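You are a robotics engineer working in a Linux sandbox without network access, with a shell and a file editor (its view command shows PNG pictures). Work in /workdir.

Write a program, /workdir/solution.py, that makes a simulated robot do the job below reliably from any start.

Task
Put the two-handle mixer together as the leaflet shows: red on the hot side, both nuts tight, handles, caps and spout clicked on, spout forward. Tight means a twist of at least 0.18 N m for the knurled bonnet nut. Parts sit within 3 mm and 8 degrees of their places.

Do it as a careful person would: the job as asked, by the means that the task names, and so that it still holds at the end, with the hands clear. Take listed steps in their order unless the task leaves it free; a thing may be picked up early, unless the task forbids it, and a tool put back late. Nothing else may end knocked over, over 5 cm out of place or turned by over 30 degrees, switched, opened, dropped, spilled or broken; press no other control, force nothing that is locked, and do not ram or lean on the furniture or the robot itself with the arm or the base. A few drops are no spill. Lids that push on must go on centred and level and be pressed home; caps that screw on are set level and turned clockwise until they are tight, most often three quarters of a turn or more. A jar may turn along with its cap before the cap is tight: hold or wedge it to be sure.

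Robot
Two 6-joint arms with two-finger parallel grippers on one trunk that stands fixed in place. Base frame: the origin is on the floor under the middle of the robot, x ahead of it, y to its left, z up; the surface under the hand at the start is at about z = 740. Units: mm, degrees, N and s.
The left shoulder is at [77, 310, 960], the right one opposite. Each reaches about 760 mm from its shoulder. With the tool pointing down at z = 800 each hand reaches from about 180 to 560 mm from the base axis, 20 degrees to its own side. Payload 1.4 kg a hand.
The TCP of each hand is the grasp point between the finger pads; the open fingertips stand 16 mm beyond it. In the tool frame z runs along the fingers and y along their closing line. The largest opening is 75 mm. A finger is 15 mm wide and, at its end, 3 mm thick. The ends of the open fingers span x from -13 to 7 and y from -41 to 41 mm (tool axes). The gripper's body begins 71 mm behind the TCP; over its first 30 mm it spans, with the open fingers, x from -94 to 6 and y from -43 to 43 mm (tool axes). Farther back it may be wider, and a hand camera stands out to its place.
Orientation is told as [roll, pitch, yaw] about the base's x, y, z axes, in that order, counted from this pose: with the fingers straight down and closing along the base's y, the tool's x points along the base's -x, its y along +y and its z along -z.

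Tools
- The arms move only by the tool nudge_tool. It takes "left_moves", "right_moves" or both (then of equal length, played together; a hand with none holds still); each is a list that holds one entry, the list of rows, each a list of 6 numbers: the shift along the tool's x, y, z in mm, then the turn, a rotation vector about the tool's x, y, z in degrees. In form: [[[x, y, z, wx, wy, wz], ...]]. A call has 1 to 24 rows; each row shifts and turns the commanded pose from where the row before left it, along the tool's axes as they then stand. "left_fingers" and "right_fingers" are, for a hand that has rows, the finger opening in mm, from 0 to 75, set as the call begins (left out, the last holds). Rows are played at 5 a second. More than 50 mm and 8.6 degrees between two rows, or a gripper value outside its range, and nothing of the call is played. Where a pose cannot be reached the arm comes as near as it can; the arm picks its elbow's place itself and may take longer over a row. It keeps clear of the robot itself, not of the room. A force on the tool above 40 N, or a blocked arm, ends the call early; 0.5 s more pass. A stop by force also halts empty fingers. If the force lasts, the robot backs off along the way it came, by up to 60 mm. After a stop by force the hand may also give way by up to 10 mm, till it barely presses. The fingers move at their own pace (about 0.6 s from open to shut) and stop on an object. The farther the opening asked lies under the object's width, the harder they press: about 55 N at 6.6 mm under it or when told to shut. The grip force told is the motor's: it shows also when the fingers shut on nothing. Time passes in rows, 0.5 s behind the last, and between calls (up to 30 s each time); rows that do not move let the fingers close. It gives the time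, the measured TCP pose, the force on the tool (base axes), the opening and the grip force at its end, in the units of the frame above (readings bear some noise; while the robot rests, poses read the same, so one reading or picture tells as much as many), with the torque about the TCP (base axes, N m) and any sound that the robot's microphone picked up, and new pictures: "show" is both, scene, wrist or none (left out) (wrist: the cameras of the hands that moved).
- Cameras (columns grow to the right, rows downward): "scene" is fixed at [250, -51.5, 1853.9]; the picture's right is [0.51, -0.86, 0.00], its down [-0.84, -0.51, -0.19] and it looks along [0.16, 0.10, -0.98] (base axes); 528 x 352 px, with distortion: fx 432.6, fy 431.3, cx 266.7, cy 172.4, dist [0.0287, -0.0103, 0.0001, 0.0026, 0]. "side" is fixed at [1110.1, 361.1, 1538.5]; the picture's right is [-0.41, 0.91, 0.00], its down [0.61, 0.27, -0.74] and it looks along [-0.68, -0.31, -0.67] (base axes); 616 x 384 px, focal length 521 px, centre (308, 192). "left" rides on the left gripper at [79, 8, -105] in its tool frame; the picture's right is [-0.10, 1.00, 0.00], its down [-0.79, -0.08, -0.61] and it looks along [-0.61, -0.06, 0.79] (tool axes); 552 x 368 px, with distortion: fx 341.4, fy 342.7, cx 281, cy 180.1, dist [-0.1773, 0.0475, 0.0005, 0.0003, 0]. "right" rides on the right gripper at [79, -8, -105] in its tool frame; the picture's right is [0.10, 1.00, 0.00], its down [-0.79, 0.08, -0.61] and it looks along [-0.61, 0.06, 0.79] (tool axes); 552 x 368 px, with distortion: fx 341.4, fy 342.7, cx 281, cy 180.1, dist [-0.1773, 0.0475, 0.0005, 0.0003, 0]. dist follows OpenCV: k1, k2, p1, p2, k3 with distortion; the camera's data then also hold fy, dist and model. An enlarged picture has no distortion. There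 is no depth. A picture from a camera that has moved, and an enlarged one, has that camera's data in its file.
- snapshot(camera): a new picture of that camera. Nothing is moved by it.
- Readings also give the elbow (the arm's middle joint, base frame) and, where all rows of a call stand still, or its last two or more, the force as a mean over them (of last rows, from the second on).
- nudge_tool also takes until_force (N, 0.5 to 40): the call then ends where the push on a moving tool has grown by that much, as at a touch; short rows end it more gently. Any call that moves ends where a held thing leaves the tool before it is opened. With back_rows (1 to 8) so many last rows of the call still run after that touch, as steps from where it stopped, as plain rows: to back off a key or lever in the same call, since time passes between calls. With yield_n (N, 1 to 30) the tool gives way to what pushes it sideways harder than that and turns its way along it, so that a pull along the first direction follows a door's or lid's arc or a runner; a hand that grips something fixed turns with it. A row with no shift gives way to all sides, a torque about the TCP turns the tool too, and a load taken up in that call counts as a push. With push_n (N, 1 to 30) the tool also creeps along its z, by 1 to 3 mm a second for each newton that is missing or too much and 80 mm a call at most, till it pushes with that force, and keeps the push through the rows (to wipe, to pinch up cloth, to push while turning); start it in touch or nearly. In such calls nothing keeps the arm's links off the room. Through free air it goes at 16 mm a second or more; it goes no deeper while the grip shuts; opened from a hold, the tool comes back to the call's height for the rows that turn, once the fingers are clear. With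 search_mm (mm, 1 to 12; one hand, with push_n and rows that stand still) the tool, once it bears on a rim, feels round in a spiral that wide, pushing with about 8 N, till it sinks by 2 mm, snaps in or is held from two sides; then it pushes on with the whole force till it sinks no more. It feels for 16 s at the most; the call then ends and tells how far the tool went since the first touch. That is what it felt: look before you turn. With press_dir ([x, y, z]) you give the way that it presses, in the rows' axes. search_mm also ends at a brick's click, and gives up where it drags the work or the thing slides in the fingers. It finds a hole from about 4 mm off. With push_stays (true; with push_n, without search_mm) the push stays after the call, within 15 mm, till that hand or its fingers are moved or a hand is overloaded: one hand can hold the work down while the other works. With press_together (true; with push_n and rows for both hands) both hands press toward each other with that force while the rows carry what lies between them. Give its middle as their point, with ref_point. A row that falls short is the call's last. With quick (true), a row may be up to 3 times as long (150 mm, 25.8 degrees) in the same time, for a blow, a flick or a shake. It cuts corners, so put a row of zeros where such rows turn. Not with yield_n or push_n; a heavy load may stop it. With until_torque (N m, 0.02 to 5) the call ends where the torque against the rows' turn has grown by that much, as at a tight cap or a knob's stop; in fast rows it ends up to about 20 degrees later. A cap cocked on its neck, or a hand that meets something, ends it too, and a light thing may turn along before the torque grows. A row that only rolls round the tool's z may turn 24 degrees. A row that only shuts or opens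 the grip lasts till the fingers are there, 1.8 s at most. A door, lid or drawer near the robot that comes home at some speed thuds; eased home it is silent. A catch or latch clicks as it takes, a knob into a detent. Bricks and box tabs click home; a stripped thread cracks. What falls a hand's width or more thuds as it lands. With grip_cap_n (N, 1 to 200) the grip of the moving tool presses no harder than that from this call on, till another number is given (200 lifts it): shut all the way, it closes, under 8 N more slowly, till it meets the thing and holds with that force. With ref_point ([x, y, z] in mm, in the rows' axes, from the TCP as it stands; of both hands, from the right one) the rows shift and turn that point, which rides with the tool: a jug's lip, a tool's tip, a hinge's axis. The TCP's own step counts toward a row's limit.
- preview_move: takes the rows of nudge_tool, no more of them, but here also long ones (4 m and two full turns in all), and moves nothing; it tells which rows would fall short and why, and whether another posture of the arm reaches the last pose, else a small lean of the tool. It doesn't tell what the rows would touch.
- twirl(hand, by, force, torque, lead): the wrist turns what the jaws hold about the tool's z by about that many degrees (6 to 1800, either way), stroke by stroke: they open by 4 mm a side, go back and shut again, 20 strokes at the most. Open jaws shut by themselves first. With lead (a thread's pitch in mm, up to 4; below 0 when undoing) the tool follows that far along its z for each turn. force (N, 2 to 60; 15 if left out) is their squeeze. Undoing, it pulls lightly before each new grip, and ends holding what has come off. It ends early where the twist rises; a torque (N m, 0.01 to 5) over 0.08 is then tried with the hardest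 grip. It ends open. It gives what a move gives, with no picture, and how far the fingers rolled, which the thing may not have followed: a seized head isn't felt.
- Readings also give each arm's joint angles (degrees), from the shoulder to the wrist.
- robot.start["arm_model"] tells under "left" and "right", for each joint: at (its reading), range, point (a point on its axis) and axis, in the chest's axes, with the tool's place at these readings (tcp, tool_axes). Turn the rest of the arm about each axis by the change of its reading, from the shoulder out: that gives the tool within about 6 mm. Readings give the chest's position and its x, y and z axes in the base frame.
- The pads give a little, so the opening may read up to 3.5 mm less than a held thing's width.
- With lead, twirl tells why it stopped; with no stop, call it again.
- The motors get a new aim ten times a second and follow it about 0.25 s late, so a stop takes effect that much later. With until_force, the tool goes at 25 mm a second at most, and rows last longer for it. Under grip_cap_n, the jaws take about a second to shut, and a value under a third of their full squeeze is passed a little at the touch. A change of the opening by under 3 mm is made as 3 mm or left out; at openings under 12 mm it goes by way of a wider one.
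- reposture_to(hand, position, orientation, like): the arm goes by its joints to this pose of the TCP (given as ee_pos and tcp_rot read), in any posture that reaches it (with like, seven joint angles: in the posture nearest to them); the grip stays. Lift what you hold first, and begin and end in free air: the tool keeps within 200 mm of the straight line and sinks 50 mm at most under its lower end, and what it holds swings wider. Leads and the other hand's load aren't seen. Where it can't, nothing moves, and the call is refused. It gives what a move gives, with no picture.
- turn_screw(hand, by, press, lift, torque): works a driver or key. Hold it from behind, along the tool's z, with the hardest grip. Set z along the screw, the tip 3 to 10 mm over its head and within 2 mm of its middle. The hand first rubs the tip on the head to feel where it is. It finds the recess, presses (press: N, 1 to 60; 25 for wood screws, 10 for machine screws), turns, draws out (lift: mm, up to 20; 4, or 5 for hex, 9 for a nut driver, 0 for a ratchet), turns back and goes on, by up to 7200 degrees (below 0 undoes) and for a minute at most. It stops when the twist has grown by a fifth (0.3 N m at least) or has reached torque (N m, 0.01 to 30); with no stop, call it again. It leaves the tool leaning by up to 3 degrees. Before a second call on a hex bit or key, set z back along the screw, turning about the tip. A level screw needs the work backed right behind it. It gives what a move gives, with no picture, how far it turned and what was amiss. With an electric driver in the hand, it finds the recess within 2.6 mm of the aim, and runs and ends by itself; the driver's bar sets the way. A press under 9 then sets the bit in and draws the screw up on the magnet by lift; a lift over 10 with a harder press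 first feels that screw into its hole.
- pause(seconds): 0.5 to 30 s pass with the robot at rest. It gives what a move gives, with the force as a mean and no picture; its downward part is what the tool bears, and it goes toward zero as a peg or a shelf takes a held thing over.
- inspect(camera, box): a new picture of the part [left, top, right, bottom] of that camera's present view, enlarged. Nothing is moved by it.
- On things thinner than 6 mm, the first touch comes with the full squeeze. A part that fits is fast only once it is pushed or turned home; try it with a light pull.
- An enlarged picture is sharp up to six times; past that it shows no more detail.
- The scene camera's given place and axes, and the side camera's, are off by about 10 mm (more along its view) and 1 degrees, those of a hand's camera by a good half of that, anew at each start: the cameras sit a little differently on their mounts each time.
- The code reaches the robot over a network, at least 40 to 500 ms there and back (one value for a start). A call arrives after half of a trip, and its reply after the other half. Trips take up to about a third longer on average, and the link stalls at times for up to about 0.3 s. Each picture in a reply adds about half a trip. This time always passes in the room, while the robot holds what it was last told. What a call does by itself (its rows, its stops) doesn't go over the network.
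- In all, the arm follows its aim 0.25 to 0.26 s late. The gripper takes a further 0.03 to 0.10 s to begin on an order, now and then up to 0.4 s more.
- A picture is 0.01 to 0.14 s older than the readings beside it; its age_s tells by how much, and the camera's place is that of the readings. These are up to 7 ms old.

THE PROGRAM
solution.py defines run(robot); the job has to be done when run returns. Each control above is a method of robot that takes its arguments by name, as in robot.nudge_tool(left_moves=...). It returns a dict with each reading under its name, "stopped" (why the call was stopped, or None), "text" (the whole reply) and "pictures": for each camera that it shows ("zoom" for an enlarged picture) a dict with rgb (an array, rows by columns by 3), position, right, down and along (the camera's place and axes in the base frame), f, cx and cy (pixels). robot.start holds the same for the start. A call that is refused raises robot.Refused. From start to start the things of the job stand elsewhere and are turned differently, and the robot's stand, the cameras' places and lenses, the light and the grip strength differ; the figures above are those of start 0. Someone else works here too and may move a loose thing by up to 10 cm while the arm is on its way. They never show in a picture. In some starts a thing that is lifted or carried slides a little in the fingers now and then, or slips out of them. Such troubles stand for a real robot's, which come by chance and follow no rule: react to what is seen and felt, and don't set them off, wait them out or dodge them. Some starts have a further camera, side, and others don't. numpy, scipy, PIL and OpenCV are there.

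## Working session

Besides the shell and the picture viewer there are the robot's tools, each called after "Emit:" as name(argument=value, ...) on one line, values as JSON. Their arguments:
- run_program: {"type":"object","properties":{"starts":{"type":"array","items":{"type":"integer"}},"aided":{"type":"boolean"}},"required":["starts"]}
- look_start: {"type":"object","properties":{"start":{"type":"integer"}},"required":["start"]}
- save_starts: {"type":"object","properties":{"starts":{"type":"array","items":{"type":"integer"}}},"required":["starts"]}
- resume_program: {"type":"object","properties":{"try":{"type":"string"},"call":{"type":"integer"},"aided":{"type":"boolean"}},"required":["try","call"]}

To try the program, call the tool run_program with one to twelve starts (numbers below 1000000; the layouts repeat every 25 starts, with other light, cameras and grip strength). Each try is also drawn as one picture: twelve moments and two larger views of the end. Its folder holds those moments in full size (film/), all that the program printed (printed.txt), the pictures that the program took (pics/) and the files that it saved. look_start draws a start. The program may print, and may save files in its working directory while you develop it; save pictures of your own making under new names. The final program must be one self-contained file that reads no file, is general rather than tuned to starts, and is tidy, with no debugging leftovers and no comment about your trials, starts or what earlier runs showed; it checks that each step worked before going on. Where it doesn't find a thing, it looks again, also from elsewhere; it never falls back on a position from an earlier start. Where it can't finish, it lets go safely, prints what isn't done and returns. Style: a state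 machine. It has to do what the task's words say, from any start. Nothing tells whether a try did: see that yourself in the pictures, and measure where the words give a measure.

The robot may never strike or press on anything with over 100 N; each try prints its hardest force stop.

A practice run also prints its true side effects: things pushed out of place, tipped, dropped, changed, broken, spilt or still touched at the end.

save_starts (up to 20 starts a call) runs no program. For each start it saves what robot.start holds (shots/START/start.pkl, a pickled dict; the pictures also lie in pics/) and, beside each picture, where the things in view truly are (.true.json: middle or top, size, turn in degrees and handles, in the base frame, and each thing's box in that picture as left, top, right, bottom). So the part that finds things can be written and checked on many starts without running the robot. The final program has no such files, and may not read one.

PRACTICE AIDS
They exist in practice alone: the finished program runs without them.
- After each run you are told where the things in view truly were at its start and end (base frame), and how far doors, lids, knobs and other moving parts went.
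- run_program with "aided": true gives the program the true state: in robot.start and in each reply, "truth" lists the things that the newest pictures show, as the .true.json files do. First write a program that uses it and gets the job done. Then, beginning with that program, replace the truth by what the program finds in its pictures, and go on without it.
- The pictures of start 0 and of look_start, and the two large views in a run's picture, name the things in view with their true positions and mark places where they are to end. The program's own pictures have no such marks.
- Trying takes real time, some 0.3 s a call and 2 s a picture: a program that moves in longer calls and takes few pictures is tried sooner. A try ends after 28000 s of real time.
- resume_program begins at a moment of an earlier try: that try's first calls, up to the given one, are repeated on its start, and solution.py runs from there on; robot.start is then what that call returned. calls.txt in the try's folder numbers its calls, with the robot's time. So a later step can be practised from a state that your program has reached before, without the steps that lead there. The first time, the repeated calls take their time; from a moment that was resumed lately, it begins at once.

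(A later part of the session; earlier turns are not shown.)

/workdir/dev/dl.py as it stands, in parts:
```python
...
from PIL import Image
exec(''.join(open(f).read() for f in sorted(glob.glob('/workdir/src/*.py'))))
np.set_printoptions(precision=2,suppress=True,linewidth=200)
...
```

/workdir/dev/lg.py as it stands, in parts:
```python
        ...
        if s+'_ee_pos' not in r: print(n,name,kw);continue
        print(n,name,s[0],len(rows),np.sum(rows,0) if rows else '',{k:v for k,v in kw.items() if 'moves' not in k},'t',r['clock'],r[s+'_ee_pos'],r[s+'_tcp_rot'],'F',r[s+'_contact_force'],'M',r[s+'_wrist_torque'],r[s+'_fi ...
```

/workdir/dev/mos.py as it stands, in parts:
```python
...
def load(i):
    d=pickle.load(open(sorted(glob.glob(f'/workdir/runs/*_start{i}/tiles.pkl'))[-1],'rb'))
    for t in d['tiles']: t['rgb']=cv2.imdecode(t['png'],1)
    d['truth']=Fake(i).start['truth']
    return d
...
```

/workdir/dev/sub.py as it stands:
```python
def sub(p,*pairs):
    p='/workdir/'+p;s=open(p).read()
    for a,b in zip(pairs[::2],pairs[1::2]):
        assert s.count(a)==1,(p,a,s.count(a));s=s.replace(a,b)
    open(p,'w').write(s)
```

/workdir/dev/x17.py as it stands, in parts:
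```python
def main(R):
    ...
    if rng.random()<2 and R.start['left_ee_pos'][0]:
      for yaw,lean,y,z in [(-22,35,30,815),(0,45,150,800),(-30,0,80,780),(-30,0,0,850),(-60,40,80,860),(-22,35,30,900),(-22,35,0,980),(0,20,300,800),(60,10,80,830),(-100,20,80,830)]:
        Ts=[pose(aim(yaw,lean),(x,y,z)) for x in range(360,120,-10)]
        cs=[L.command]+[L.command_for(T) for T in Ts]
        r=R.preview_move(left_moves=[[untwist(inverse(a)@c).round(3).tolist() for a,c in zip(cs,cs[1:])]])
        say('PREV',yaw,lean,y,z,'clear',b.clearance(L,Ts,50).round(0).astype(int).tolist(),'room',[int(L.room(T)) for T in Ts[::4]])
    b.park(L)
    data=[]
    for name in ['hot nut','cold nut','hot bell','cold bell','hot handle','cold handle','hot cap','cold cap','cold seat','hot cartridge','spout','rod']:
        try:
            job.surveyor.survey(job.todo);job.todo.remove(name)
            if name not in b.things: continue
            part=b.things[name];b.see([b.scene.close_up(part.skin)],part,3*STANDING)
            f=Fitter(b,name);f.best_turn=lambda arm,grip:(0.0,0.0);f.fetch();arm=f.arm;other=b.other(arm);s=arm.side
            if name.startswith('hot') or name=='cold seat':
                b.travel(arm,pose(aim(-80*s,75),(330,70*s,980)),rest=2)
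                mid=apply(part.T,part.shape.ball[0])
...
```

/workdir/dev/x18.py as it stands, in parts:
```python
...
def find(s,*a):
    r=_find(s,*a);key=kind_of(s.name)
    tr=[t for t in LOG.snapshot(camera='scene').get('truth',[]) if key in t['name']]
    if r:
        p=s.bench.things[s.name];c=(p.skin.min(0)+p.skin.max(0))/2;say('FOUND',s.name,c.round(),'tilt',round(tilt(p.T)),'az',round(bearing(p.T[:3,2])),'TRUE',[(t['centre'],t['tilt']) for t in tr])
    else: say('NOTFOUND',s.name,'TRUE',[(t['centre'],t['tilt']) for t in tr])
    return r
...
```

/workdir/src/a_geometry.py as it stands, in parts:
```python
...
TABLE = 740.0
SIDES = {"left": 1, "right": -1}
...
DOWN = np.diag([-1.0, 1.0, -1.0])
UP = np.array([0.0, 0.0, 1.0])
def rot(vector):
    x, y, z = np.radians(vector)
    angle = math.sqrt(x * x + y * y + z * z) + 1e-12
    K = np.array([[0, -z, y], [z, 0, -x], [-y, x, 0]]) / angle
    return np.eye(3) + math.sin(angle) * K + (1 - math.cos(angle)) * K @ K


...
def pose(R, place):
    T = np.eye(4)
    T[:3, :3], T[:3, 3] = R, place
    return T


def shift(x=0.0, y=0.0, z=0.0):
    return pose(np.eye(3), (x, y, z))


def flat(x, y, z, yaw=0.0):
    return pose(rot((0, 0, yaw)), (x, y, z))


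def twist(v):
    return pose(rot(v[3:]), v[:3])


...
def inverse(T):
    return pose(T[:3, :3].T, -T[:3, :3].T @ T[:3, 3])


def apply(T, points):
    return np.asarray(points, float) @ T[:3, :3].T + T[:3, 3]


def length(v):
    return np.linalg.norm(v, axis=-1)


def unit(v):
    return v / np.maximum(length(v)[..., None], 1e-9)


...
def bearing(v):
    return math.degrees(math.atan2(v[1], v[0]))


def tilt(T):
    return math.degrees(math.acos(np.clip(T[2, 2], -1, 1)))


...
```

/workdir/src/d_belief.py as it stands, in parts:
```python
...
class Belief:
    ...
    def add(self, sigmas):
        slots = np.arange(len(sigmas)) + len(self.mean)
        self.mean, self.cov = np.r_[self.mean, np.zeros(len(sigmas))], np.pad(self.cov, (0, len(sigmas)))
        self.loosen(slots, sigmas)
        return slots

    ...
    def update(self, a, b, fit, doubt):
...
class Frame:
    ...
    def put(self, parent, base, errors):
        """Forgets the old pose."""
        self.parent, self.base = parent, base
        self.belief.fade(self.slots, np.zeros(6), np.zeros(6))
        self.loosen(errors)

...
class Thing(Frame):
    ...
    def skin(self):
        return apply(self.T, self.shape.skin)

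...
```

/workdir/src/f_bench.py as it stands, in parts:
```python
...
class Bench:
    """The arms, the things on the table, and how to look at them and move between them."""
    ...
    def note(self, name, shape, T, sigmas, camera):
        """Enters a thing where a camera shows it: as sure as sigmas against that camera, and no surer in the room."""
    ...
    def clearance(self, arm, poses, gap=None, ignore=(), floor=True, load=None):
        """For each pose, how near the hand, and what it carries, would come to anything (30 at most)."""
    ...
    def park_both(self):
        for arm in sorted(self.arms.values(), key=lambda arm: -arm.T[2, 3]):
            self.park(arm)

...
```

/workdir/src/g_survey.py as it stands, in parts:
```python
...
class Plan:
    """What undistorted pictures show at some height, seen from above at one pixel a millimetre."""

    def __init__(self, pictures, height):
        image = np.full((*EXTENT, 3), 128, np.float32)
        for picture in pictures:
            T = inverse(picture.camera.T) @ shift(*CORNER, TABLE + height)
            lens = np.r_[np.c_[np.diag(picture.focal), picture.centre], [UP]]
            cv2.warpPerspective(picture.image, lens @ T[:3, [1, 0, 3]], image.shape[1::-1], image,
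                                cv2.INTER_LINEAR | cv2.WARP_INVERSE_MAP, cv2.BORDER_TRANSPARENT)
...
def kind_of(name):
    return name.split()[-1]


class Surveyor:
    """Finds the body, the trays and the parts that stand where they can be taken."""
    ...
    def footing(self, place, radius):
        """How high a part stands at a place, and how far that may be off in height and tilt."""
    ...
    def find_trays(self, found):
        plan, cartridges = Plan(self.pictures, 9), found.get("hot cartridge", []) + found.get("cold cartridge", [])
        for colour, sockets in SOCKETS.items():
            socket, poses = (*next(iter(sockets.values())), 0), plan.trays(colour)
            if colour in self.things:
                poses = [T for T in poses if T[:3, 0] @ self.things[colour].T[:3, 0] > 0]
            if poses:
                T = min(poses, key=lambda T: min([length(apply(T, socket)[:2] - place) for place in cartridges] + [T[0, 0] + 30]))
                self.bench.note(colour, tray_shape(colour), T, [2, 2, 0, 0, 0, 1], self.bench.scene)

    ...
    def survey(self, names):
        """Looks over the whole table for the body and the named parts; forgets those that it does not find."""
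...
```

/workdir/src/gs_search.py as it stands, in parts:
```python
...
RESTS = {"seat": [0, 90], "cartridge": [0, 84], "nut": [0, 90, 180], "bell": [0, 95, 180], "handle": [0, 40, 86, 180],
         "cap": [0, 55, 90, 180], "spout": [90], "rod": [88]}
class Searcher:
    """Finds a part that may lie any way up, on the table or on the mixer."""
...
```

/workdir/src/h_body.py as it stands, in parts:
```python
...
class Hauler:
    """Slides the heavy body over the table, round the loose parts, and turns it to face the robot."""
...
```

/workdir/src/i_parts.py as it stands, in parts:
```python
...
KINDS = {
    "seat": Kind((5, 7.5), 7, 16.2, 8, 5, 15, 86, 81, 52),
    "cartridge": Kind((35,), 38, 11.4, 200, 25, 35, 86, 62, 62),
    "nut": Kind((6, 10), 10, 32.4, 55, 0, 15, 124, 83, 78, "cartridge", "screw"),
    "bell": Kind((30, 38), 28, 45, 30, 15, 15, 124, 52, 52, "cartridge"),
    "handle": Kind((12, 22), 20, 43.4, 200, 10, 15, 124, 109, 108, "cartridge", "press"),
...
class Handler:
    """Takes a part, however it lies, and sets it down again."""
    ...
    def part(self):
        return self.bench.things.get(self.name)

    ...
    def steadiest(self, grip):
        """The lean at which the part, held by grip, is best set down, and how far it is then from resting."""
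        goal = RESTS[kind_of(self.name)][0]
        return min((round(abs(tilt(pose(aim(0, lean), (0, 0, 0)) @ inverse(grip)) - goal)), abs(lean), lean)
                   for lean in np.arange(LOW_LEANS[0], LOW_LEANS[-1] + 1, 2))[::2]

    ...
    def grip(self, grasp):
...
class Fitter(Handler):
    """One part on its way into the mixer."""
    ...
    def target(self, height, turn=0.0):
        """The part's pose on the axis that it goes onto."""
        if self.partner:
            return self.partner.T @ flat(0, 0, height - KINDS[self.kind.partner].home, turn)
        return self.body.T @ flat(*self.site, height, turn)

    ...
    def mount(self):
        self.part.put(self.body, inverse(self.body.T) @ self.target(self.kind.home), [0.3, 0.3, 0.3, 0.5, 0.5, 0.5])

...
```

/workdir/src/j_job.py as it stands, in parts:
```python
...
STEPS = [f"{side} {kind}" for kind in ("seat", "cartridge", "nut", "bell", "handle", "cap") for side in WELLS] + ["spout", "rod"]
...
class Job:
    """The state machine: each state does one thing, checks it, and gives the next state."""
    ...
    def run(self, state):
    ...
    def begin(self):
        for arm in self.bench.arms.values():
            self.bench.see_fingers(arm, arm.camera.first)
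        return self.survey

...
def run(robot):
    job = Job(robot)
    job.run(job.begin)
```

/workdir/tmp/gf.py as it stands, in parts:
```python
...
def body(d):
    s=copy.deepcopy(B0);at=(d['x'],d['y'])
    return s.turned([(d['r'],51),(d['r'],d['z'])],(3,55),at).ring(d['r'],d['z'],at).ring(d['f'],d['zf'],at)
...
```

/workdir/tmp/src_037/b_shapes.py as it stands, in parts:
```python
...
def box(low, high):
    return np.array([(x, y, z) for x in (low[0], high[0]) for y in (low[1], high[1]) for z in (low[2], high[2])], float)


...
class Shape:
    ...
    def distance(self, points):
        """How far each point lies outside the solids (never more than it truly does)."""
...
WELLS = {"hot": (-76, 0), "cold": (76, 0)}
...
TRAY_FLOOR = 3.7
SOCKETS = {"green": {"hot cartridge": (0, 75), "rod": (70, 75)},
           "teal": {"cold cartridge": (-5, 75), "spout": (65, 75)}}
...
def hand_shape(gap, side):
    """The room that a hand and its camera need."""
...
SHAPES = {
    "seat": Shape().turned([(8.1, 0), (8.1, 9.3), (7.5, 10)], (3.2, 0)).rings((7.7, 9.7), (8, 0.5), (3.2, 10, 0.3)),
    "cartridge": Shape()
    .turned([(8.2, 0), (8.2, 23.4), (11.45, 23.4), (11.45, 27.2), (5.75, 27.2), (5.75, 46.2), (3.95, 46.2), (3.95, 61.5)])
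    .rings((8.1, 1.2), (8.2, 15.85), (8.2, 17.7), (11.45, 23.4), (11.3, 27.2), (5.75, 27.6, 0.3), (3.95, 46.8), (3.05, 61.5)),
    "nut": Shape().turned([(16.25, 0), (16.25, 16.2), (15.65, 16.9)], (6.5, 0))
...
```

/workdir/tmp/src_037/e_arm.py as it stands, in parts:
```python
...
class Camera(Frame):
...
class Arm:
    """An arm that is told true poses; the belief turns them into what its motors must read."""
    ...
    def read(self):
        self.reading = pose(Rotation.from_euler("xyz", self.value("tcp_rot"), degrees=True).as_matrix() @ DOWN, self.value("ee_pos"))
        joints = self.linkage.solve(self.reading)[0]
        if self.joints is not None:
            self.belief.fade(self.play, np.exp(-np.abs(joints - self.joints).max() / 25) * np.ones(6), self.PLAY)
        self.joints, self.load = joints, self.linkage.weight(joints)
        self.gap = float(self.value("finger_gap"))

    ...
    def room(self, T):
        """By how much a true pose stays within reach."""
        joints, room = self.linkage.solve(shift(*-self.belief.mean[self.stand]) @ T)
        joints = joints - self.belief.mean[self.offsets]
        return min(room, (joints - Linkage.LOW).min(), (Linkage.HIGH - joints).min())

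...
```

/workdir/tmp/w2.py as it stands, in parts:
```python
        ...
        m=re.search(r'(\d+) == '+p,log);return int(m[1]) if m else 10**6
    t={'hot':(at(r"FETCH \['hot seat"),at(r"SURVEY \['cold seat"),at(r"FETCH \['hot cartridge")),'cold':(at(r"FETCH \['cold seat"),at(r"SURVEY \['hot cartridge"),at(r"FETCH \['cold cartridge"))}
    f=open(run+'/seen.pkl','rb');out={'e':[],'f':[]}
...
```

Emit:
run_program(starts=[24,2,5,15], aided=true)

```text
start 24: the program crashed; ended at 7 s after 18 calls; force stops 0; side effects: none; picture: runs/038_start24/film.png
truly, at the start (base frame, mm): faucet body middle [518.0, 21.0, 783.0], turned -94.0 degrees; rubber seat middle [416.0, 182.0, 749.0], turned 2.0 degrees; hot cartridge middle [600.0, 280.0, 775.0], turned -90.0 degrees; cover bell middle [525.0, 340.0, 768.0], turned -90.0 degrees; rubber seat middle [445.0, -330.0, 749.0], turned -90.0 degrees; cold cartridge middle [600.0, -265.0, 775.0], turned -90.0 degrees; cover bell middle [525.0, -210.0, 768.0], turned -90.0 degrees; drain lift rod middle [600.0, 210.0, 794.0], turned -90.0 degrees; knurled bonnet nut middle [425.0, 288.0, 752.0], turned -30.0 degrees; red banded handle middle [506.0, 227.0, 759.0], turned 172.0 degrees; hot index cap middle [304.0, 295.0, 748.0], turned 63.0 degrees; knurled bonnet nut middle [403.0, -139.0, 748.0], turned 28.0 degrees; blue banded handle middle [525.0, -290.0, 759.0], turned -90.0 degrees; cold index cap middle [381.0, -280.0, 748.0], turned 41.0 degrees; faucet spout middle [564.0, -335.0, 801.0], turned -90.0 degrees; faucet tray middle [525.0, 280.0, 754.0], turned -90.0 degrees
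truly, at the end (base frame, mm): faucet body middle [518.0, 21.0, 783.0], turned -94.0 degrees; rubber seat middle [416.0, 182.0, 749.0], turned 2.0 degrees; hot cartridge middle [600.0, 280.0, 775.0], turned -90.0 degrees; cover bell middle [525.0, 340.0, 768.0], turned -90.0 degrees; rubber seat middle [445.0, -330.0, 749.0], turned -90.0 degrees; cold cartridge middle [600.0, -265.0, 775.0], turned -90.0 degrees; cover bell middle [525.0, -210.0, 768.0], turned -90.0 degrees; drain lift rod middle [600.0, 210.0, 794.0], turned -90.0 degrees; knurled bonnet nut middle [425.0, 288.0, 752.0], turned -30.0 degrees; red banded handle middle [506.0, 227.0, 759.0], turned 172.0 degrees; hot index cap middle [304.0, 295.0, 748.0], turned 63.0 degrees; knurled bonnet nut middle [403.0, -139.0, 748.0], turned 28.0 degrees; blue banded handle middle [525.0, -290.0, 759.0], turned -90.0 degrees; cold index cap middle [381.0, -280.0, 748.0], turned 41.0 degrees; faucet spout middle [564.0, -335.0, 801.0], turned -90.0 degrees; faucet fittings tray middle [525.0, -270.0, 754.0], turned -90.0 degrees

calls 18 real 23 s cpu 6
Traceback (most recent call last):
  File "solution.py", line 2251, in run
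    try: (globals().get('main') or (resume if 'CKPT' in globals() else _run))(LOG)
         ~~~~~~~~~~~~~~~~~~~~~~~~~~~~~~~~~~~~~~~~~~~~~~~~~~~~~~~~~~~~~~~~~~~~^^^^^
  File "solution.py", line 2288, in main
    else: _run(R)
          ~~~~^^^
  File "solution.py", line 2142, in run
    job.run(job.begin)
    ~~~~~~~^^^^^^^^^^^
  File "solution.py", line 1991, in run
    state = state()
  File "solution.py", line 2233, in g
    return f(s)
  File "solution.py", line 2015, in survey
    self.surveyor.survey(self.todo[1:] if self.carrying else self.todo)
    ~~~~~~~~~~~~~~~~~~~~^^^^^^^^^^^^^^^^^^^^^^^^^^^^^^^^^^^^^^^^^^^^^^^
  File "solution.py", line 1285, in survey
    seen = self.find_parts(found, names)
  File "solution.py", line 1267, in find_parts
    places = self.allot(found, names)
  File "solution.py", line 1255, in allot
    for name in self.things.keys() & wanting - self.doubtful:
                                     ~~~~~~~~^~~~~~~~~~~~~~~
TypeError: unsupported operand type(s) for -: 'list' and 'set'

start 2: the program crashed; ended at 5 s after 18 calls; force stops 0; side effects: none; picture: runs/038_start2/film.png
truly, at the start (base frame, mm): faucet body middle [515.0, 19.0, 783.0], turned -96.0 degrees; rubber seat middle [395.0, 251.0, 745.0], turned 8.0 degrees; hot cartridge middle [600.0, 280.0, 775.0], turned -90.0 degrees; cover bell middle [525.0, 340.0, 768.0], turned -90.0 degrees; rubber seat middle [445.0, -330.0, 749.0], turned -90.0 degrees; cold cartridge middle [600.0, -265.0, 775.0], turned -90.0 degrees; cover bell middle [525.0, -210.0, 768.0], turned -90.0 degrees; drain lift rod middle [600.0, 210.0, 794.0], turned -90.0 degrees; knurled bonnet nut middle [381.0, 190.0, 748.0], turned 0.0 degrees; red banded handle middle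 [496.0, 196.0, 759.0], turned -94.0 degrees; hot index cap middle [405.0, 411.0, 748.0], turned -12.0 degrees; knurled bonnet nut middle [382.0, -175.0, 748.0], turned -101.0 degrees; blue banded handle middle [525.0, -290.0, 759.0], turned -90.0 degrees; cold index cap middle [473.0, -150.0, 749.0], turned 100.0 degrees; faucet spout middle [564.0, -335.0, 801.0], turned -90.0 degrees; faucet tray middle [525.0, 280.0, 754.0], turned -90.0 degrees
truly, at the end (base frame, mm): faucet body middle [515.0, 19.0, 783.0], turned -96.0 degrees; rubber seat middle [395.0, 251.0, 745.0], turned 8.0 degrees; hot cartridge middle [600.0, 280.0, 775.0], turned -90.0 degrees; cover bell middle [525.0, 340.0, 768.0], turned -90.0 degrees; rubber seat middle [445.0, -330.0, 749.0], turned -90.0 degrees; cold cartridge middle [600.0, -265.0, 775.0], turned -90.0 degrees; cover bell middle [525.0, -210.0, 768.0], turned -90.0 degrees; drain lift rod middle [600.0, 210.0, 794.0], turned -90.0 degrees; knurled bonnet nut middle [381.0, 190.0, 748.0], turned 0.0 degrees; red banded handle middle [496.0, 196.0, 759.0], turned -94.0 degrees; hot index cap middle [405.0, 411.0, 748.0], turned -12.0 degrees; knurled bonnet nut middle [382.0, -175.0, 748.0], turned -101.0 degrees; blue banded handle middle [525.0, -290.0, 759.0], turned -90.0 degrees; cold index cap middle [473.0, -150.0, 749.0], turned 100.0 degrees; faucet spout middle [564.0, -335.0, 801.0], turned -90.0 degrees; faucet fittings tray middle [525.0, -270.0, 754.0], turned -90.0 degrees

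calls 18 real 23 s cpu 6
Traceback (most recent call last):
  File "solution.py", line 2251, in run
    try: (globals().get('main') or (resume if 'CKPT' in globals() else _run))(LOG)
         ~~~~~~~~~~~~~~~~~~~~~~~~~~~~~~~~~~~~~~~~~~~~~~~~~~~~~~~~~~~~~~~~~~~~^^^^^
  File "solution.py", line 2288, in main
    else: _run(R)
          ~~~~^^^
  File "solution.py", line 2142, in run
    job.run(job.begin)
    ~~~~~~~^^^^^^^^^^^
  File "solution.py", line 1991, in run
    state = state()
  File "solution.py", line 2233, in g
    return f(s)
  File "solution.py", line 2015, in survey
    self.surveyor.survey(self.todo[1:] if self.carrying else self.todo)
    ~~~~~~~~~~~~~~~~~~~~^^^^^^^^^^^^^^^^^^^^^^^^^^^^^^^^^^^^^^^^^^^^^^^
  File "solution.py", line 1285, in survey
    seen = self.find_parts(found, names)
  File "solution.py", line 1267, in find_parts
    places = self.allot(found, names)
  File "solution.py", line 1255, in allot
    for name in self.things.keys() & wanting - self.doubtful:
                                     ~~~~~~~~^~~~~~~~~~~~~~~
TypeError: unsupported operand type(s) for -: 'list' and 'set'

start 5: the program crashed; ended at 7 s after 17 calls; force stops 0; side effects: none; picture: runs/038_start5/film.png
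truly, at the start (base frame, mm): faucet body middle [521.0, -7.0, 783.0], turned -95.0 degrees; rubber seat middle [442.0, 161.0, 745.0], turned 7.0 degrees; hot cartridge middle [600.0, 280.0, 775.0], turned -90.0 degrees; cover bell middle [525.0, 340.0, 768.0], turned -90.0 degrees; rubber seat middle [445.0, -330.0, 749.0], turned -90.0 degrees; cold cartridge middle [600.0, -265.0, 775.0], turned -90.0 degrees; cover bell middle [525.0, -210.0, 768.0], turned -90.0 degrees; drain lift rod middle [600.0, 210.0, 794.0], turned -90.0 degrees; knurled bonnet nut middle [450.0, 280.0, 752.0], turned -90.0 degrees; red banded handle middle [508.0, 186.0, 759.0], turned 44.0 degrees; hot index cap middle [343.0, 310.0, 748.0], turned -31.0 degrees; knurled bonnet nut middle [427.0, -252.0, 752.0], turned -9.0 degrees; blue banded handle middle [525.0, -290.0, 759.0], turned -90.0 degrees; cold index cap middle [384.0, -129.0, 748.0], turned 22.0 degrees; faucet spout middle [564.0, -335.0, 801.0], turned -90.0 degrees; faucet tray middle [525.0, 280.0, 754.0], turned -90.0 degrees
truly, at the end (base frame, mm): faucet body middle [521.0, -7.0, 783.0], turned -95.0 degrees; rubber seat middle [442.0, 161.0, 745.0], turned 7.0 degrees; hot cartridge middle [600.0, 280.0, 775.0], turned -90.0 degrees; cover bell middle [525.0, 340.0, 768.0], turned -90.0 degrees; rubber seat middle [445.0, -330.0, 749.0], turned -90.0 degrees; cold cartridge middle [600.0, -265.0, 775.0], turned -90.0 degrees; cover bell middle [525.0, -210.0, 768.0], turned -90.0 degrees; drain lift rod middle [600.0, 210.0, 794.0], turned -90.0 degrees; knurled bonnet nut middle [450.0, 280.0, 752.0], turned -90.0 degrees; red banded handle middle [508.0, 186.0, 759.0], turned 44.0 degrees; hot index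 cap middle [343.0, 310.0, 748.0], turned -31.0 degrees; knurled bonnet nut middle [427.0, -252.0, 752.0], turned -9.0 degrees; blue banded handle middle [525.0, -290.0, 759.0], turned -90.0 degrees; cold index cap middle [384.0, -129.0, 748.0], turned 22.0 degrees; faucet spout middle [564.0, -335.0, 801.0], turned -90.0 degrees; faucet tray middle [525.0, 280.0, 754.0], turned -90.0 degrees

calls 17 real 24 s cpu 6
Traceback (most recent call last):
  File "solution.py", line 2251, in run
    try: (globals().get('main') or (resume if 'CKPT' in globals() else _run))(LOG)
         ~~~~~~~~~~~~~~~~~~~~~~~~~~~~~~~~~~~~~~~~~~~~~~~~~~~~~~~~~~~~~~~~~~~~^^^^^
  File "solution.py", line 2288, in main
    else: _run(R)
          ~~~~^^^
  File "solution.py", line 2142, in run
    job.run(job.begin)
    ~~~~~~~^^^^^^^^^^^
  File "solution.py", line 1991, in run
    state = state()
  File "solution.py", line 2233, in g
    return f(s)
  File "solution.py", line 2015, in survey
    self.surveyor.survey(self.todo[1:] if self.carrying else self.todo)
    ~~~~~~~~~~~~~~~~~~~~^^^^^^^^^^^^^^^^^^^^^^^^^^^^^^^^^^^^^^^^^^^^^^^
  File "solution.py", line 1285, in survey
    seen = self.find_parts(found, names)
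  File "solution.py", line 1267, in find_parts
    places = self.allot(found, names)
  File "solution.py", line 1255, in allot
    for name in self.things.keys() & wanting - self.doubtful:
                                     ~~~~~~~~^~~~~~~~~~~~~~~
TypeError: unsupported operand type(s) for -: 'list' and 'set'

start 15: the program crashed; ended at 5 s after 18 calls; force stops 0; side effects: none; picture: runs/038_start15/film.png
truly, at the start (base frame, mm): faucet body middle [561.0, 20.0, 783.0], turned -90.0 degrees; rubber seat middle [378.0, 168.0, 745.0], turned -157.0 degrees; hot cartridge middle [600.0, 280.0, 775.0], turned -90.0 degrees; cover bell middle [525.0, 340.0, 768.0], turned -90.0 degrees; rubber seat middle [445.0, -330.0, 749.0], turned -90.0 degrees; cold cartridge middle [600.0, -265.0, 775.0], turned -90.0 degrees; cover bell middle [525.0, -210.0, 768.0], turned -90.0 degrees; drain lift rod middle [600.0, 210.0, 794.0], turned -90.0 degrees; knurled bonnet nut middle [444.0, 261.0, 752.0], turned -10.0 degrees; red banded handle middle [512.0, 222.0, 759.0], turned 114.0 degrees; hot index cap middle [304.0, 412.0, 748.0], turned -157.0 degrees; knurled bonnet nut middle [424.0, -257.0, 752.0], turned -13.0 degrees; blue banded handle middle [525.0, -290.0, 759.0], turned -90.0 degrees; cold index cap middle [296.0, -166.0, 748.0], turned 82.0 degrees; faucet spout middle [564.0, -335.0, 801.0], turned -90.0 degrees; faucet fittings tray middle [525.0, -270.0, 754.0], turned -90.0 degrees
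truly, at the end (base frame, mm): faucet body middle [561.0, 20.0, 783.0], turned -90.0 degrees; rubber seat middle [378.0, 168.0, 745.0], turned -157.0 degrees; hot cartridge middle [600.0, 280.0, 775.0], turned -90.0 degrees; cover bell middle [525.0, 340.0, 768.0], turned -90.0 degrees; rubber seat middle [445.0, -330.0, 749.0], turned -90.0 degrees; cold cartridge middle [600.0, -265.0, 775.0], turned -90.0 degrees; cover bell middle [525.0, -210.0, 768.0], turned -90.0 degrees; drain lift rod middle [600.0, 210.0, 794.0], turned -90.0 degrees; knurled bonnet nut middle [444.0, 261.0, 752.0], turned -10.0 degrees; red banded handle middle [512.0, 222.0, 759.0], turned 114.0 degrees; hot index cap middle [304.0, 412.0, 748.0], turned -157.0 degrees; knurled bonnet nut middle [424.0, -257.0, 752.0], turned -13.0 degrees; blue banded handle middle [525.0, -290.0, 759.0], turned -90.0 degrees; cold index cap middle [296.0, -166.0, 748.0], turned 82.0 degrees; faucet spout middle [564.0, -335.0, 801.0], turned -90.0 degrees; faucet fittings tray middle [525.0, -270.0, 754.0], turned -90.0 degrees

calls 18 real 22 s cpu 6
Traceback (most recent call last):
  File "solution.py", line 2251, in run
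    try: (globals().get('main') or (resume if 'CKPT' in globals() else _run))(LOG)
         ~~~~~~~~~~~~~~~~~~~~~~~~~~~~~~~~~~~~~~~~~~~~~~~~~~~~~~~~~~~~~~~~~~~~^^^^^
  File "solution.py", line 2288, in main
    else: _run(R)
          ~~~~^^^
  File "solution.py", line 2142, in run
    job.run(job.begin)
    ~~~~~~~^^^^^^^^^^^
  File "solution.py", line 1991, in run
    state = state()
  File "solution.py", line 2233, in g
    return f(s)
  File "solution.py", line 2015, in survey
    self.surveyor.survey(self.todo[1:] if self.carrying else self.todo)
    ~~~~~~~~~~~~~~~~~~~~^^^^^^^^^^^^^^^^^^^^^^^^^^^^^^^^^^^^^^^^^^^^^^^
  File "solution.py", line 1285, in survey
    seen = self.find_parts(found, names)
  File "solution.py", line 1267, in find_parts
    places = self.allot(found, names)
  File "solution.py", line 1255, in allot
    for name in self.things.keys() & wanting - self.doubtful:
                                     ~~~~~~~~^~~~~~~~~~~~~~~
TypeError: unsupported operand type(s) for -: 'list' and 'set'
```

```bash
cd /workdir && python3 - <<'E'
exec(open('/workdir/dev/sub.py').read())
sub('src/g_survey.py','self.things.keys() & wanting - self.doubtful:','(self.things.keys() & wanting) - self.doubtful:')
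E
ls shots | head -30 | tr '\n' ' '
cat > dev/mock.py <<'E'
# offline stand-in for the robot: ideal arms, canned pictures
import pickle,glob,json,time,sys,copy
exec(''.join(open(f).read() for f in sorted(glob.glob('/workdir/src/*.py'))))
np.set_printoptions(precision=2,suppress=True,linewidth=200)
QUIET=True
def dbg(*a):
    if not QUIET: print('   ',*a)
Arm.SAG=np.zeros(6)
class Mock:
    class Refused(Exception): pass
    def __init__(s,n):
        s.start=pickle.load(open(f'/workdir/shots/{n}/start.pkl','rb'));s.r={k:v for k,v in s.start.items() if k!='pictures'};s.width=20;s.calls=0;s.heard=''
        s.T={a:pose(Rotation.from_euler("xyz",s.r[a+"_tcp_rot"],degrees=True).as_matrix()@DOWN,s.r[a+"_ee_pos"]) for a in SIDES}
    def reply(s,**k):
        s.calls+=1
        for a,T in s.T.items(): s.r[a+'_ee_pos']=T[:3,3].tolist();s.r[a+'_tcp_rot']=Rotation.from_matrix(T[:3,:3]@DOWN).as_euler('xyz',degrees=True).tolist()
        return dict(s.r,**dict(dict(stopped=None,text='',heard=s.heard,pictures={}),**k))
    def nudge_tool(s,**k):
        for a in SIDES:
            if a+'_moves' in k:
                assert 1<=len(k[a+'_moves'][0])<=24
                for row in k[a+'_moves'][0]:
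                    assert length(np.array(row[:3]))<=50 and length(np.array(row[3:]))<=8.6,row
                    s.T[a]=s.T[a]@twist(np.array(row))
            if a+'_fingers' in k: s.r[a+'_finger_gap']=k[a+'_fingers'] or s.width
        return s.reply()
    def pause(s,**k): return s.reply()
    def reposture_to(s,**k): return s.reply()
    def snapshot(s,camera): return s.reply(pictures={camera:s.start['pictures'][camera]})
    def inspect(s,camera,box):
        d=dict(s.start['pictures'][camera]);im=np.asarray(d['rgb']);h,w=im.shape[:2];z=w/(box[2]-box[0])
        K=np.array([[d['f'],0,d['cx']],[0,d.get('fy',d['f']),d['cy']],[0,0,1]]);N=np.array([[d['f']*z,0,(d['cx']-box[0])*z],[0,d['f']*z,(d['cy']-box[1])*z],[0,0,1]])
        d['rgb']=cv2.remap(im,*cv2.initUndistortRectifyMap(K,np.array(d.get('dist',np.zeros(5)),float),None,N,(w,h),cv2.CV_32FC1),cv2.INTER_CUBIC)
        d.update(f=N[0,0],cx=N[0,2],cy=N[1,2]);d.pop('fy',0);d.pop('dist',0)
        return s.reply(pictures={'zoom':d})
def setup(n):
    R=Mock(n);job=Job(R);job.begin();job.survey();return R,job
E
cat > tmp/m1.py <<'E'
exec(open('dev/mock.py').read())
QUIET=False
R,job=setup(int(sys.argv[1]));b=job.bench
print(list(b.things))
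real=Bench.see
s=Searcher(job.surveyor,'hot handle',np.array([450,200,800.]));f=Fitter(job.surveyor,'hot seat');t=time.time()
job.surveyor.doubtful.add('hot handle')
print(s.find([f.target(h) for h in (100,110)]),time.time()-t,R.calls)
E
python3 tmp/m1.py 3 2>&1 | cut -c1-220 | tail -20
```

```text
0 1 10 11 12 13 14 15 16 17 18 19 2 20 21 22 23 24 3 4 5 6 7 8 9     examine [(52, np.float64(0.0)), (49, np.float64(0.0)), (34, np.float64(0.1)), (31, np.float64(0.0)), (68, np.float64(0.0)), (10, np.float64(0.0)), (36, np.float64(0.0)), (168, np.float64(0.0))] [461.  30. 743.]
    examine [(68, np.float64(0.0)), (40, np.float64(0.0)), (30, np.float64(0.0)), (39, np.float64(0.0)), (82, np.float64(0.0)), (3, np.float64(0.08)), (46, np.float64(0.0)), (171, np.float64(0.0))] [553.  37. 790.]
    examine [(2, np.float64(0.07)), (36, np.float64(0.07)), (34, np.float64(0.0)), (178, np.float64(0.0)), (90, np.float64(0.0)), (86, np.float64(0.0)), (35, np.float64(0.0))] [641. 204. 740.]
    guess [442 164] 0.69 0.27 [42, 38, 33, 4, 86, 84, 90, 173]
    guess [374 110] 0.58 0.15 [67, 3, 79, 70, 91, 177, 88]
    guess [434  92] 0.58 0.23 [8, 39, 45, 51, 35, 43, 39, 174]
    guess [310  28] 0.56 0.29 [163, 37, 25, 14, 28, 25, 40]
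    guess [404  54] 0.45 0.18 [14, 177]
    examine [(42, np.float64(0.0)), (38, np.float64(0.0)), (33, np.float64(0.0)), (4, np.float64(0.0)), (86, np.float64(0.0)), (84, np.float64(0.0)), (90, np.float64(0.0)), (173, np.float64(0.0))] [456. 169. 751.]
    examine [(163, np.float64(0.0)), (37, np.float64(0.0)), (25, np.float64(0.0)), (14, np.float64(0.0)), (28, np.float64(0.0)), (25, np.float64(0.0)), (40, np.float64(0.0))] [302.  26. 768.]
    examine [(8, np.float64(0.0)), (39, np.float64(0.0)), (45, np.float64(0.0)), (51, np.float64(0.0)), (35, np.float64(0.0)), (43, np.float64(0.0)), (39, np.float64(0.1)), (174, np.float64(0.0))] [425. 104. 750.]
    guess [ 504 -270] 0.31 0.29 [46, 163, 14, 60, 33, 29, 26]
    guess [ 698 -254] 0.28 0.23 [4, 88, 85, 87, 165, 83, 75]
    guess [ 614 -252] 0.27 0.16 [9, 93, 87, 73, 82, 65, 82, 177]
    guess [ 628 -306] 0.24 0.19 [6, 77, 172, 83, 91, 87, 84]
    guess [ 698 -302] 0.23 0.33 [76, 173, 10]
    examine [(76, np.float64(0.0)), (173, np.float64(0.0)), (10, np.float64(0.0))] [ 684. -294.  760.]
    examine [(46, np.float64(0.0)), (163, np.float64(0.0)), (14, np.float64(0.0)), (60, np.float64(0.0)), (33, np.float64(0.0)), (29, np.float64(0.0)), (26, np.float64(0.0))] [ 507. -261.  753.]
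    examine [(4, np.float64(0.0)), (88, np.float64(0.0)), (85, np.float64(0.11)), (87, np.float64(0.0)), (165, np.float64(0.0)), (83, np.float64(0.11)), (75, np.float64(0.0))] [ 677. -267.  764.]
False 565.1850867271423 331
```

```bash
cd /workdir && cat > tmp/m2.py <<'E'
exec(open('dev/mock.py').read())
R,job=setup(int(sys.argv[1]));b=job.bench;rng=np.random.default_rng(int(sys.argv[1]))
Bench.see=lambda s,*a,**k:0.6
Camera.close_up=lambda s,*a,**k:None
Camera.picture=lambda s,*a,**k:1
Surveyor.survey=lambda s,names:s.bench.park_both()
Surveyor.brightness=lambda s,w:100 if not job.fitter or not job.fitter.arm else 5
_g=Handler.grip
def g(s,gr):
    R.width=s.kind.width-1;print('  grip',s.name,gr.arm.name,round(gr.yaw),round(gr.lean),gr.tip,gr.gap,gr.direct,'tilt',round(tilt(s.part.T)),flush=True);_g(s,gr)
Handler.grip=g
_p=Fitter.press
def p(s): _p(s);return True
Fitter.press=p
_s=Fitter.screw
def sc(s): _s(s);return True
Fitter.screw=sc
_sh=Hauler.shove
def sh(s,*a): R.width=30;_sh(s,*a)
Hauler.shove=sh
Job.search=lambda s:s.fetch
def drop(name):
    kind=kind_of(name);side=-1 if name.startswith('cold') or name=='spout' else 1
    for _ in range(200):
        Rm=rot((0,0,rng.uniform(0,360)))@rot((0,rng.choice([t for t in RESTS[kind] if t]),0))@rot((0,0,180*rng.integers(2)))
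        at=np.array([rng.uniform(260,520),side*rng.uniform(60,380)]);sk=SHAPES[kind].skin@Rm.T
        T=pose(Rm,(*(at-sk.mean(0)[:2]),job.surveyor.footing(at,0)[0]-sk[:,2].min()))
        if all(t.shape.distance(apply(inverse(t.T)@T,SHAPES[kind].skin)).min()>3 for n,t in b.things.items() if n!=name): break
    b.things[name].put(None,T,np.zeros(6));print('DROP',name,at.round(),'tilt',round(tilt(T)),'az',round(bearing(T[:3,2])))
_f=Job.fetch;done=set()
def fetch(s):
    if len(sys.argv)>2 and s.todo[0] not in done: done.add(s.todo[0]);drop(s.todo[0])
    return _f(s)
Job.fetch=fetch
_sd=Handler.set_down
def sd(s):
    _sd(s);T=s.part.T;k=kind_of(s.name);t=tilt(T);goal=0 if t<20 and RESTS[k][0]==0 else min([r for r in RESTS[k] if r>60],key=lambda r:abs(r-t))
    Rm=rot(unit(np.cross(UP,T[:3,2]))*(goal-t))@T[:3,:3];sk=s.part.shape.skin@Rm.T;at=s.part.skin.mean(0)[:2]
    s.part.put(None,pose(Rm,(*(at-sk.mean(0)[:2]),job.surveyor.footing(at,0)[0]-sk[:,2].min())),np.zeros(6));print('  set down',at.round(),'tilt',round(t))
Handler.set_down=sd
_gu=Job.give_up
def gu(s):
    _gu(s);print('GIVE UP',s.todo[0]);s.fitter.mount();return s.advance
Job.give_up=gu
t=time.time();job.run(job.survey);print(time.time()-t,R.calls)
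E
nproc; (python3 tmp/m2.py 24 > tmp/o1.txt 2>&1 &  python3 tmp/m2.py 2 d > tmp/o2.txt 2>&1 & python3 tmp/m2.py 5 d > tmp/o3.txt 2>&1 ; wait); cut -c1-150 tmp/o1.txt | tail -22; cut -c1-150 tmp/o2.txt | tail -70
```

```text
2
  grip hot seat left 0 5 7.5 38.2 True tilt 0
  grip cold seat right 0 5 5 38.2 True tilt 0
Traceback (most recent call last):
  File "/workdir/tmp/m2.py", line 45, in <module>
    t=time.time();job.run(job.survey);print(time.time()-t,R.calls)
                  ~~~~~~~^^^^^^^^^^^^
  File "<string>", line 1991, in run
  File "/workdir/tmp/m2.py", line 33, in fetch
    return _f(s)
  File "<string>", line 2070, in fetch
  File "<string>", line 1816, in fetch
  File "<string>", line 1785, in sits
AttributeError: 'NoneType' object has no attribute 'T'
DROP hot seat [472.  89.] tilt 90 az 94
  grip hot seat left 274 29 7 40.2 False tilt 90
  set down [331. 343.] tilt 24
  grip hot seat left -80 -29 7 40.2 False tilt 90
  set down [336. 343.] tilt 16
  grip hot seat left 9 5 5 38.2 True tilt 0
DROP cold seat [ 449. -120.] tilt 90 az -144
  grip cold seat right 36 29 7 31.2 False tilt 90
  set down [ 357. -393.] tilt 24
  grip cold seat right 71 -29 7 31.2 False tilt 90
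  set down [ 386. -394.] tilt 16
  grip cold seat right -16 5 5 38.2 True tilt 0
Traceback (most recent call last):
  File "/workdir/tmp/m2.py", line 45, in <module>
    t=time.time();job.run(job.survey);print(time.time()-t,R.calls)
                  ~~~~~~~^^^^^^^^^^^^
  File "<string>", line 1991, in run
  File "/workdir/tmp/m2.py", line 32, in fetch
    if len(sys.argv)>2 and s.todo[0] not in done: done.add(s.todo[0]);drop(s.todo[0])
                                                                      ~~~~^^^^^^^^^^^
  File "/workdir/tmp/m2.py", line 29, in drop
    b.things[name].put(None,T,np.zeros(6));print('DROP',name,at.round(),'tilt',round(tilt(T)),'az',round(bearing(T[:3,2])))
    ~~~~~~~~^^^^^^
KeyError: 'hot cartridge'
```

```bash
cd /workdir && python3 - <<'E'
exec(open('/workdir/dev/sub.py').read())
sub('tmp/m2.py',"goal=0 if t<20 and","goal=0 if t<dict(cartridge=14,handle=26).get(k,35) and",
"Bench.see=lambda","""for n in STEPS:
    if n not in b.things:
        c='green' if n.startswith('hot') else 'teal'
        if 'cartridge' in n: T=b.things[c].T@shift(*SOCKETS[c][n],TRAY_FLOOR)
        else: T=flat(300,420*(1 if c=='green' else -1),TABLE)
        print('added',n);b.note(n,SHAPES[kind_of(n)],T,[1,1,0,0,0,0],b.scene)
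Bench.see=lambda""")
E
(python3 tmp/m2.py 24 > tmp/o1.txt 2>&1 &  python3 tmp/m2.py 2 d > tmp/o2.txt 2>&1 ; wait); cut -c1-150 tmp/o1.txt | tail -22; cut -c1-150 tmp/o2.txt | tail -80
```

```text
  grip cold nut right 90 0 6 54.4 True tilt 0
  grip hot bell left 8 15 30 67 True tilt 0
  grip cold bell right -30 0 30 67 True tilt 0
Trouble: the right hand finds no clear way.
  grip hot handle left -6 10 12 65.4 True tilt 0
  grip cold handle right -27 10 12 65.4 True tilt 0
  grip hot cap left 5 5 10 44 True tilt 0
  grip cold cap right -6 5 10 44 True tilt 0
Trouble: the spout is out of reach.
Trouble: the spout is out of reach.
Trouble: the spout is out of reach.
Trouble: the spout is out of reach.
Trouble: the spout is out of reach.
Trouble: the spout is out of reach.
Trouble: the spout is out of reach.
Trouble: the spout is out of reach.
Trouble: the spout is out of reach.
Trouble: the spout is out of reach.
GIVE UP spout
  grip rod left 11 25 87 35.6 True tilt 0
The mixer is put together.
50.06112337112427 714
added hot cartridge
added cold cartridge
DROP hot seat [472.  89.] tilt 90 az 94
  grip hot seat left 274 29 7 40.2 False tilt 90
  set down [331. 343.] tilt 24
  grip hot seat left 9 5 5 38.2 True tilt 0
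DROP cold seat [ 449. -120.] tilt 90 az -144
  grip cold seat right 36 29 7 31.2 False tilt 90
  set down [ 357. -393.] tilt 24
  grip cold seat right -17 5 5 38.2 True tilt 0
DROP hot cartridge [372. 274.] tilt 84 az 54
  grip hot cartridge left 54 -29 38 35.4 True tilt 84
DROP cold cartridge [ 309. -171.] tilt 84 az 141
  grip cold cartridge right 321 29 38 35.4 True tilt 84
DROP hot nut [462. 162.] tilt 180 az 4
  grip hot nut right 64 45 10 56.4 False tilt 180
  set down [ 330. -291.] tilt 98
  grip hot nut right 90 -29 10 56.4 False tilt 90
  set down [ 333. -269.] tilt 16
  grip hot nut right 7 15 6 54.4 True tilt 0
DROP cold nut [440. -94.] tilt 90 az -27
  grip cold nut right -27 -12 10 56.4 False tilt 90
  set down [ 332. -218.] tilt 33
  grip cold nut right 17 0 6 54.4 True tilt 0
DROP hot bell [490. 278.] tilt 180 az -142
  grip hot bell left -33 45 28 69 False tilt 180
  set down [331. 397.] tilt 98
  grip hot bell left -70 -37 28 60 False tilt 95
  set down [334. 371.] tilt 13
  grip hot bell left 15 15 30 67 True tilt 0
DROP cold bell [ 366. -225.] tilt 180 az 126
  grip cold bell left -15 45 28 69 False tilt 180
  set down [279. 222.] tilt 98
  grip cold bell right 71 29 28 69 False tilt 95
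  set down [ 278. -196.] tilt 29
  grip cold bell right 40 15 30 67 True tilt 0
DROP hot handle [374. 346.] tilt 86 az -146
  grip hot handle left 34 45 20 67.4 False tilt 86
  set down [331. 370.] tilt 4
  grip hot handle left 15 10 12 65.4 True tilt 0
DROP cold handle [ 379. -347.] tilt 86 az 14
  grip cold handle right 14 -21 20 67.4 False tilt 86
  set down [ 359. -371.] tilt 20
  grip cold handle right -13 10 12 65.4 True tilt 0
DROP hot cap [513. 249.] tilt 90 az -59
  grip hot cap left -59 -4 11 46 False tilt 90
  set down [332. 218.] tilt 41
  grip hot cap right 104 29 11 46 False tilt 90
  set down [ 330. -294.] tilt 24
  grip hot cap right 1 15 10 44 True tilt 0
DROP cold cap [ 377. -216.] tilt 90 az -60
  grip cold cap right -60 -21 11 37 False tilt 90
  set down [ 332. -218.] tilt 24
  grip cold cap right 17 5 10 44 True tilt 0
DROP spout [ 337. -357.] tilt 90 az 15
  grip spout right 15 -21 54 40.4 False tilt 90
  set down [ 311. -394.] tilt 90
  grip spout right 70 4 54 40.4 False tilt 90
  set down [ 310. -398.] tilt 89
  grip spout right -110 -21 54 40.4 False tilt 90
  set down [ 311. -394.] tilt 90
  grip spout right 70 12 54 40.4 False tilt 90
  set down [ 310. -396.] tilt 89
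  grip spout right -110 -21 54 40.4 False tilt 90
  set down [ 311. -394.] tilt 90
  grip spout right 70 4 54 40.4 False tilt 90
  set down [ 310. -398.] tilt 89
  grip spout right -110 -21 54 40.4 False tilt 90
  set down [ 311. -394.] tilt 90
  grip spout right 70 4 54 40.4 False tilt 90
  set down [ 310. -398.] tilt 89
  grip spout right -110 -21 54 40.4 False tilt 90
  set down [ 311. -394.] tilt 90
GIVE UP spout
DROP rod [315. 201.] tilt 88 az 2
  grip rod left 2 -29 91 37.6 True tilt 88
Trouble: the left hand finds no clear way.
Trouble: the left hand finds no clear way.
The mixer is put together.
79.3714337348938 1053
```

```bash
cd /workdir && head -12 tmp/o1.txt; python3 - <<'E'
exec(open('dev/mock.py').read())
R,job=setup(24);b=job.bench
for n in ('green','teal','spout','rod'): print(n,b.things[n].T[:3,3].round(),bearing(b.things[n].T[:3,0]))
E
```

```text
added hot cartridge
added cold cartridge
added cold handle
  grip hot seat left 0 5 7.5 38.2 True tilt 0
  grip cold seat right 0 5 5 38.2 True tilt 0
  grip hot cartridge left 1 25 35 33.4 True tilt 0
  grip cold cartridge right 8 25 35 33.4 True tilt 0
  grip hot nut left 2 0 6 54.4 True tilt 0
  grip cold nut right 90 0 6 54.4 True tilt 0
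  grip hot bell left 8 15 30 67 True tilt 0
  grip cold bell right -30 0 30 67 True tilt 0
Trouble: the right hand finds no clear way.
green [504. 304. 740.] 89.99999999998434
teal [ 505. -240.  740.] 90.34104228018154
spout [ 430. -176.  744.] 90.34104228018154
rod [430. 374. 744.] 89.99999999998434
```

```bash
cd /workdir && python3 - <<'E'
exec(open('/workdir/dev/sub.py').read())
sub('src/g_survey.py','[T[0, 0] + 30]','[30 - T[0, 1]]')
E
cat > tmp/m3.py <<'E'
exec(open('dev/mock.py').read())
R,job=setup(2);b=job.bench;body=b.things['body'];body.put(None,flat(300,0,TABLE,-90),np.zeros(6))
for n in STEPS[:-2]:
    if n not in b.things: b.note(n,SHAPES[kind_of(n)],flat(300,400,TABLE),[1,1,0,0,0,0],b.scene)
    b.things[n].put(body,flat(*WELLS[n.split()[0]],KINDS[kind_of(n)].home),np.zeros(6))
for c in SOCKETS: b.things.pop(c)
Surveyor.brightness=lambda s,w:100
f=Fitter(job.surveyor,'spout');sp=f.part
for spin in (0,180):
  Rm=rot((0,90,0))@rot((0,0,spin));T=pose(Rm,(400,-300,TABLE+15));sp.put(None,T,np.zeros(6))
  for yaw,lean in ((0,-37),(0,-29),(180,45),(180,37)):
    for tip in (44,54,62):
        hold=f.hold(T,yaw,lean,tip);grip=inverse(T)@hold
        own=[hand_shape(g,1).distance(apply(grip.__class__(grip.shape) if 0 else inverse(grip),sp.shape.skin)).min() for g in (19,31)]
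        out=[]
        for arm in b.arms.values():
            for turn in range(-70,71,10):
                holds=[f.target(h,turn)@grip for h in (91,53)];room=min(arm.room(H) for H in holds)
                if room>6:
                    cl=b.clearance(arm,holds,24,[sp,body]).min()
                    ld=min(b.things[n].shape.distance(apply(inverse(b.things[n].T)@f.target(53,turn),sp.shape.skin)).min() for n in ('hot handle','cold handle','hot bell','cold bell'))
                    if min(cl,ld)>-3: out.append('%s%d:r%d c%d l%d'%(arm.name[0],turn,room,cl,ld))
        print(spin,yaw,lean,tip,np.round(own,1),*out)
E
python3 tmp/m3.py | cut -c1-230
```

```text
0 0 -37 44 [-2.6 -2.4] l50:r27 c-2 l19
0 0 -37 54 [-2.8 -2.7] l50:r28 c-1 l19 l60:r31 c-1 l6 r60:r13 c-1 l6
0 0 -37 62 [-2.3 -2.8] l-40:r17 c0 l31 l-30:r34 c0 l36 l-20:r37 c1 l36 l-10:r41 c1 l36 l0:r40 c1 l36 l10:r34 c1 l36 l20:r30 c1 l36 l30:r28 c0 l36 l40:r28 c0 l31 l50:r29 c2 l19 l60:r31 c6 l6 r60:r13 c1 l6
0 0 -29 44 [-1.3 -0.6]
0 0 -29 54 [-1.9 -1.3] l50:r21 c0 l19
0 0 -29 62 [-1.1 -1.7] l50:r21 c0 l19
0 180 45 44 [1.5 3.6] l-50:r16 c-1 l19 r50:r13 c-1 l19
0 180 45 54 [1.5 5.5] l-50:r14 c3 l19 r50:r11 c3 l19
0 180 45 62 [1.2 4.1] l-50:r13 c7 l19 l-40:r26 c-1 l31 r50:r10 c4 l19
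0 180 37 44 [1.5 3.5] l-50:r11 c-2 l19 r50:r7 c-2 l19
0 180 37 54 [1.5 6. ] l-50:r9 c1 l19
0 180 37 62 [1.5 5.2] l-50:r8 c4 l19
180 0 -37 44 [-2.6 -2.3] r-50:r27 c-2 l19
180 0 -37 54 [-2.8 -2.7] l-60:r13 c-1 l7 r-60:r31 c-1 l7 r-50:r28 c0 l19
180 0 -37 62 [-2.3 -2.8] l-60:r13 c1 l7 r-60:r31 c6 l7 r-50:r29 c1 l19 r-40:r28 c0 l31 r-30:r28 c0 l36 r-20:r30 c1 l36 r-10:r34 c1 l36 r0:r40 c1 l36 r10:r41 c1 l36 r20:r37 c1 l36 r30:r34 c0 l36 r40:r17 c0 l31
180 0 -29 44 [-1.3 -0.6] r-50:r20 c-2 l19
180 0 -29 54 [-1.9 -1.3] r-50:r21 c0 l19
180 0 -29 62 [-1.1 -1.7] r-50:r21 c0 l19
180 180 45 44 [1.5 3.6] l-50:r13 c-1 l19 r50:r16 c-1 l19
180 180 45 54 [1.5 5.3] l-50:r11 c3 l19 r50:r14 c3 l19
180 180 45 62 [1.5 4.1] l-50:r10 c4 l19 r40:r26 c-1 l31 r50:r13 c7 l19
180 180 37 44 [1.5 3.5] l-50:r7 c-2 l19 r50:r11 c-2 l19
180 180 37 54 [1.5 6.4] r50:r9 c1 l19
180 180 37 62 [1.5 5.2] r50:r8 c4 l19
```

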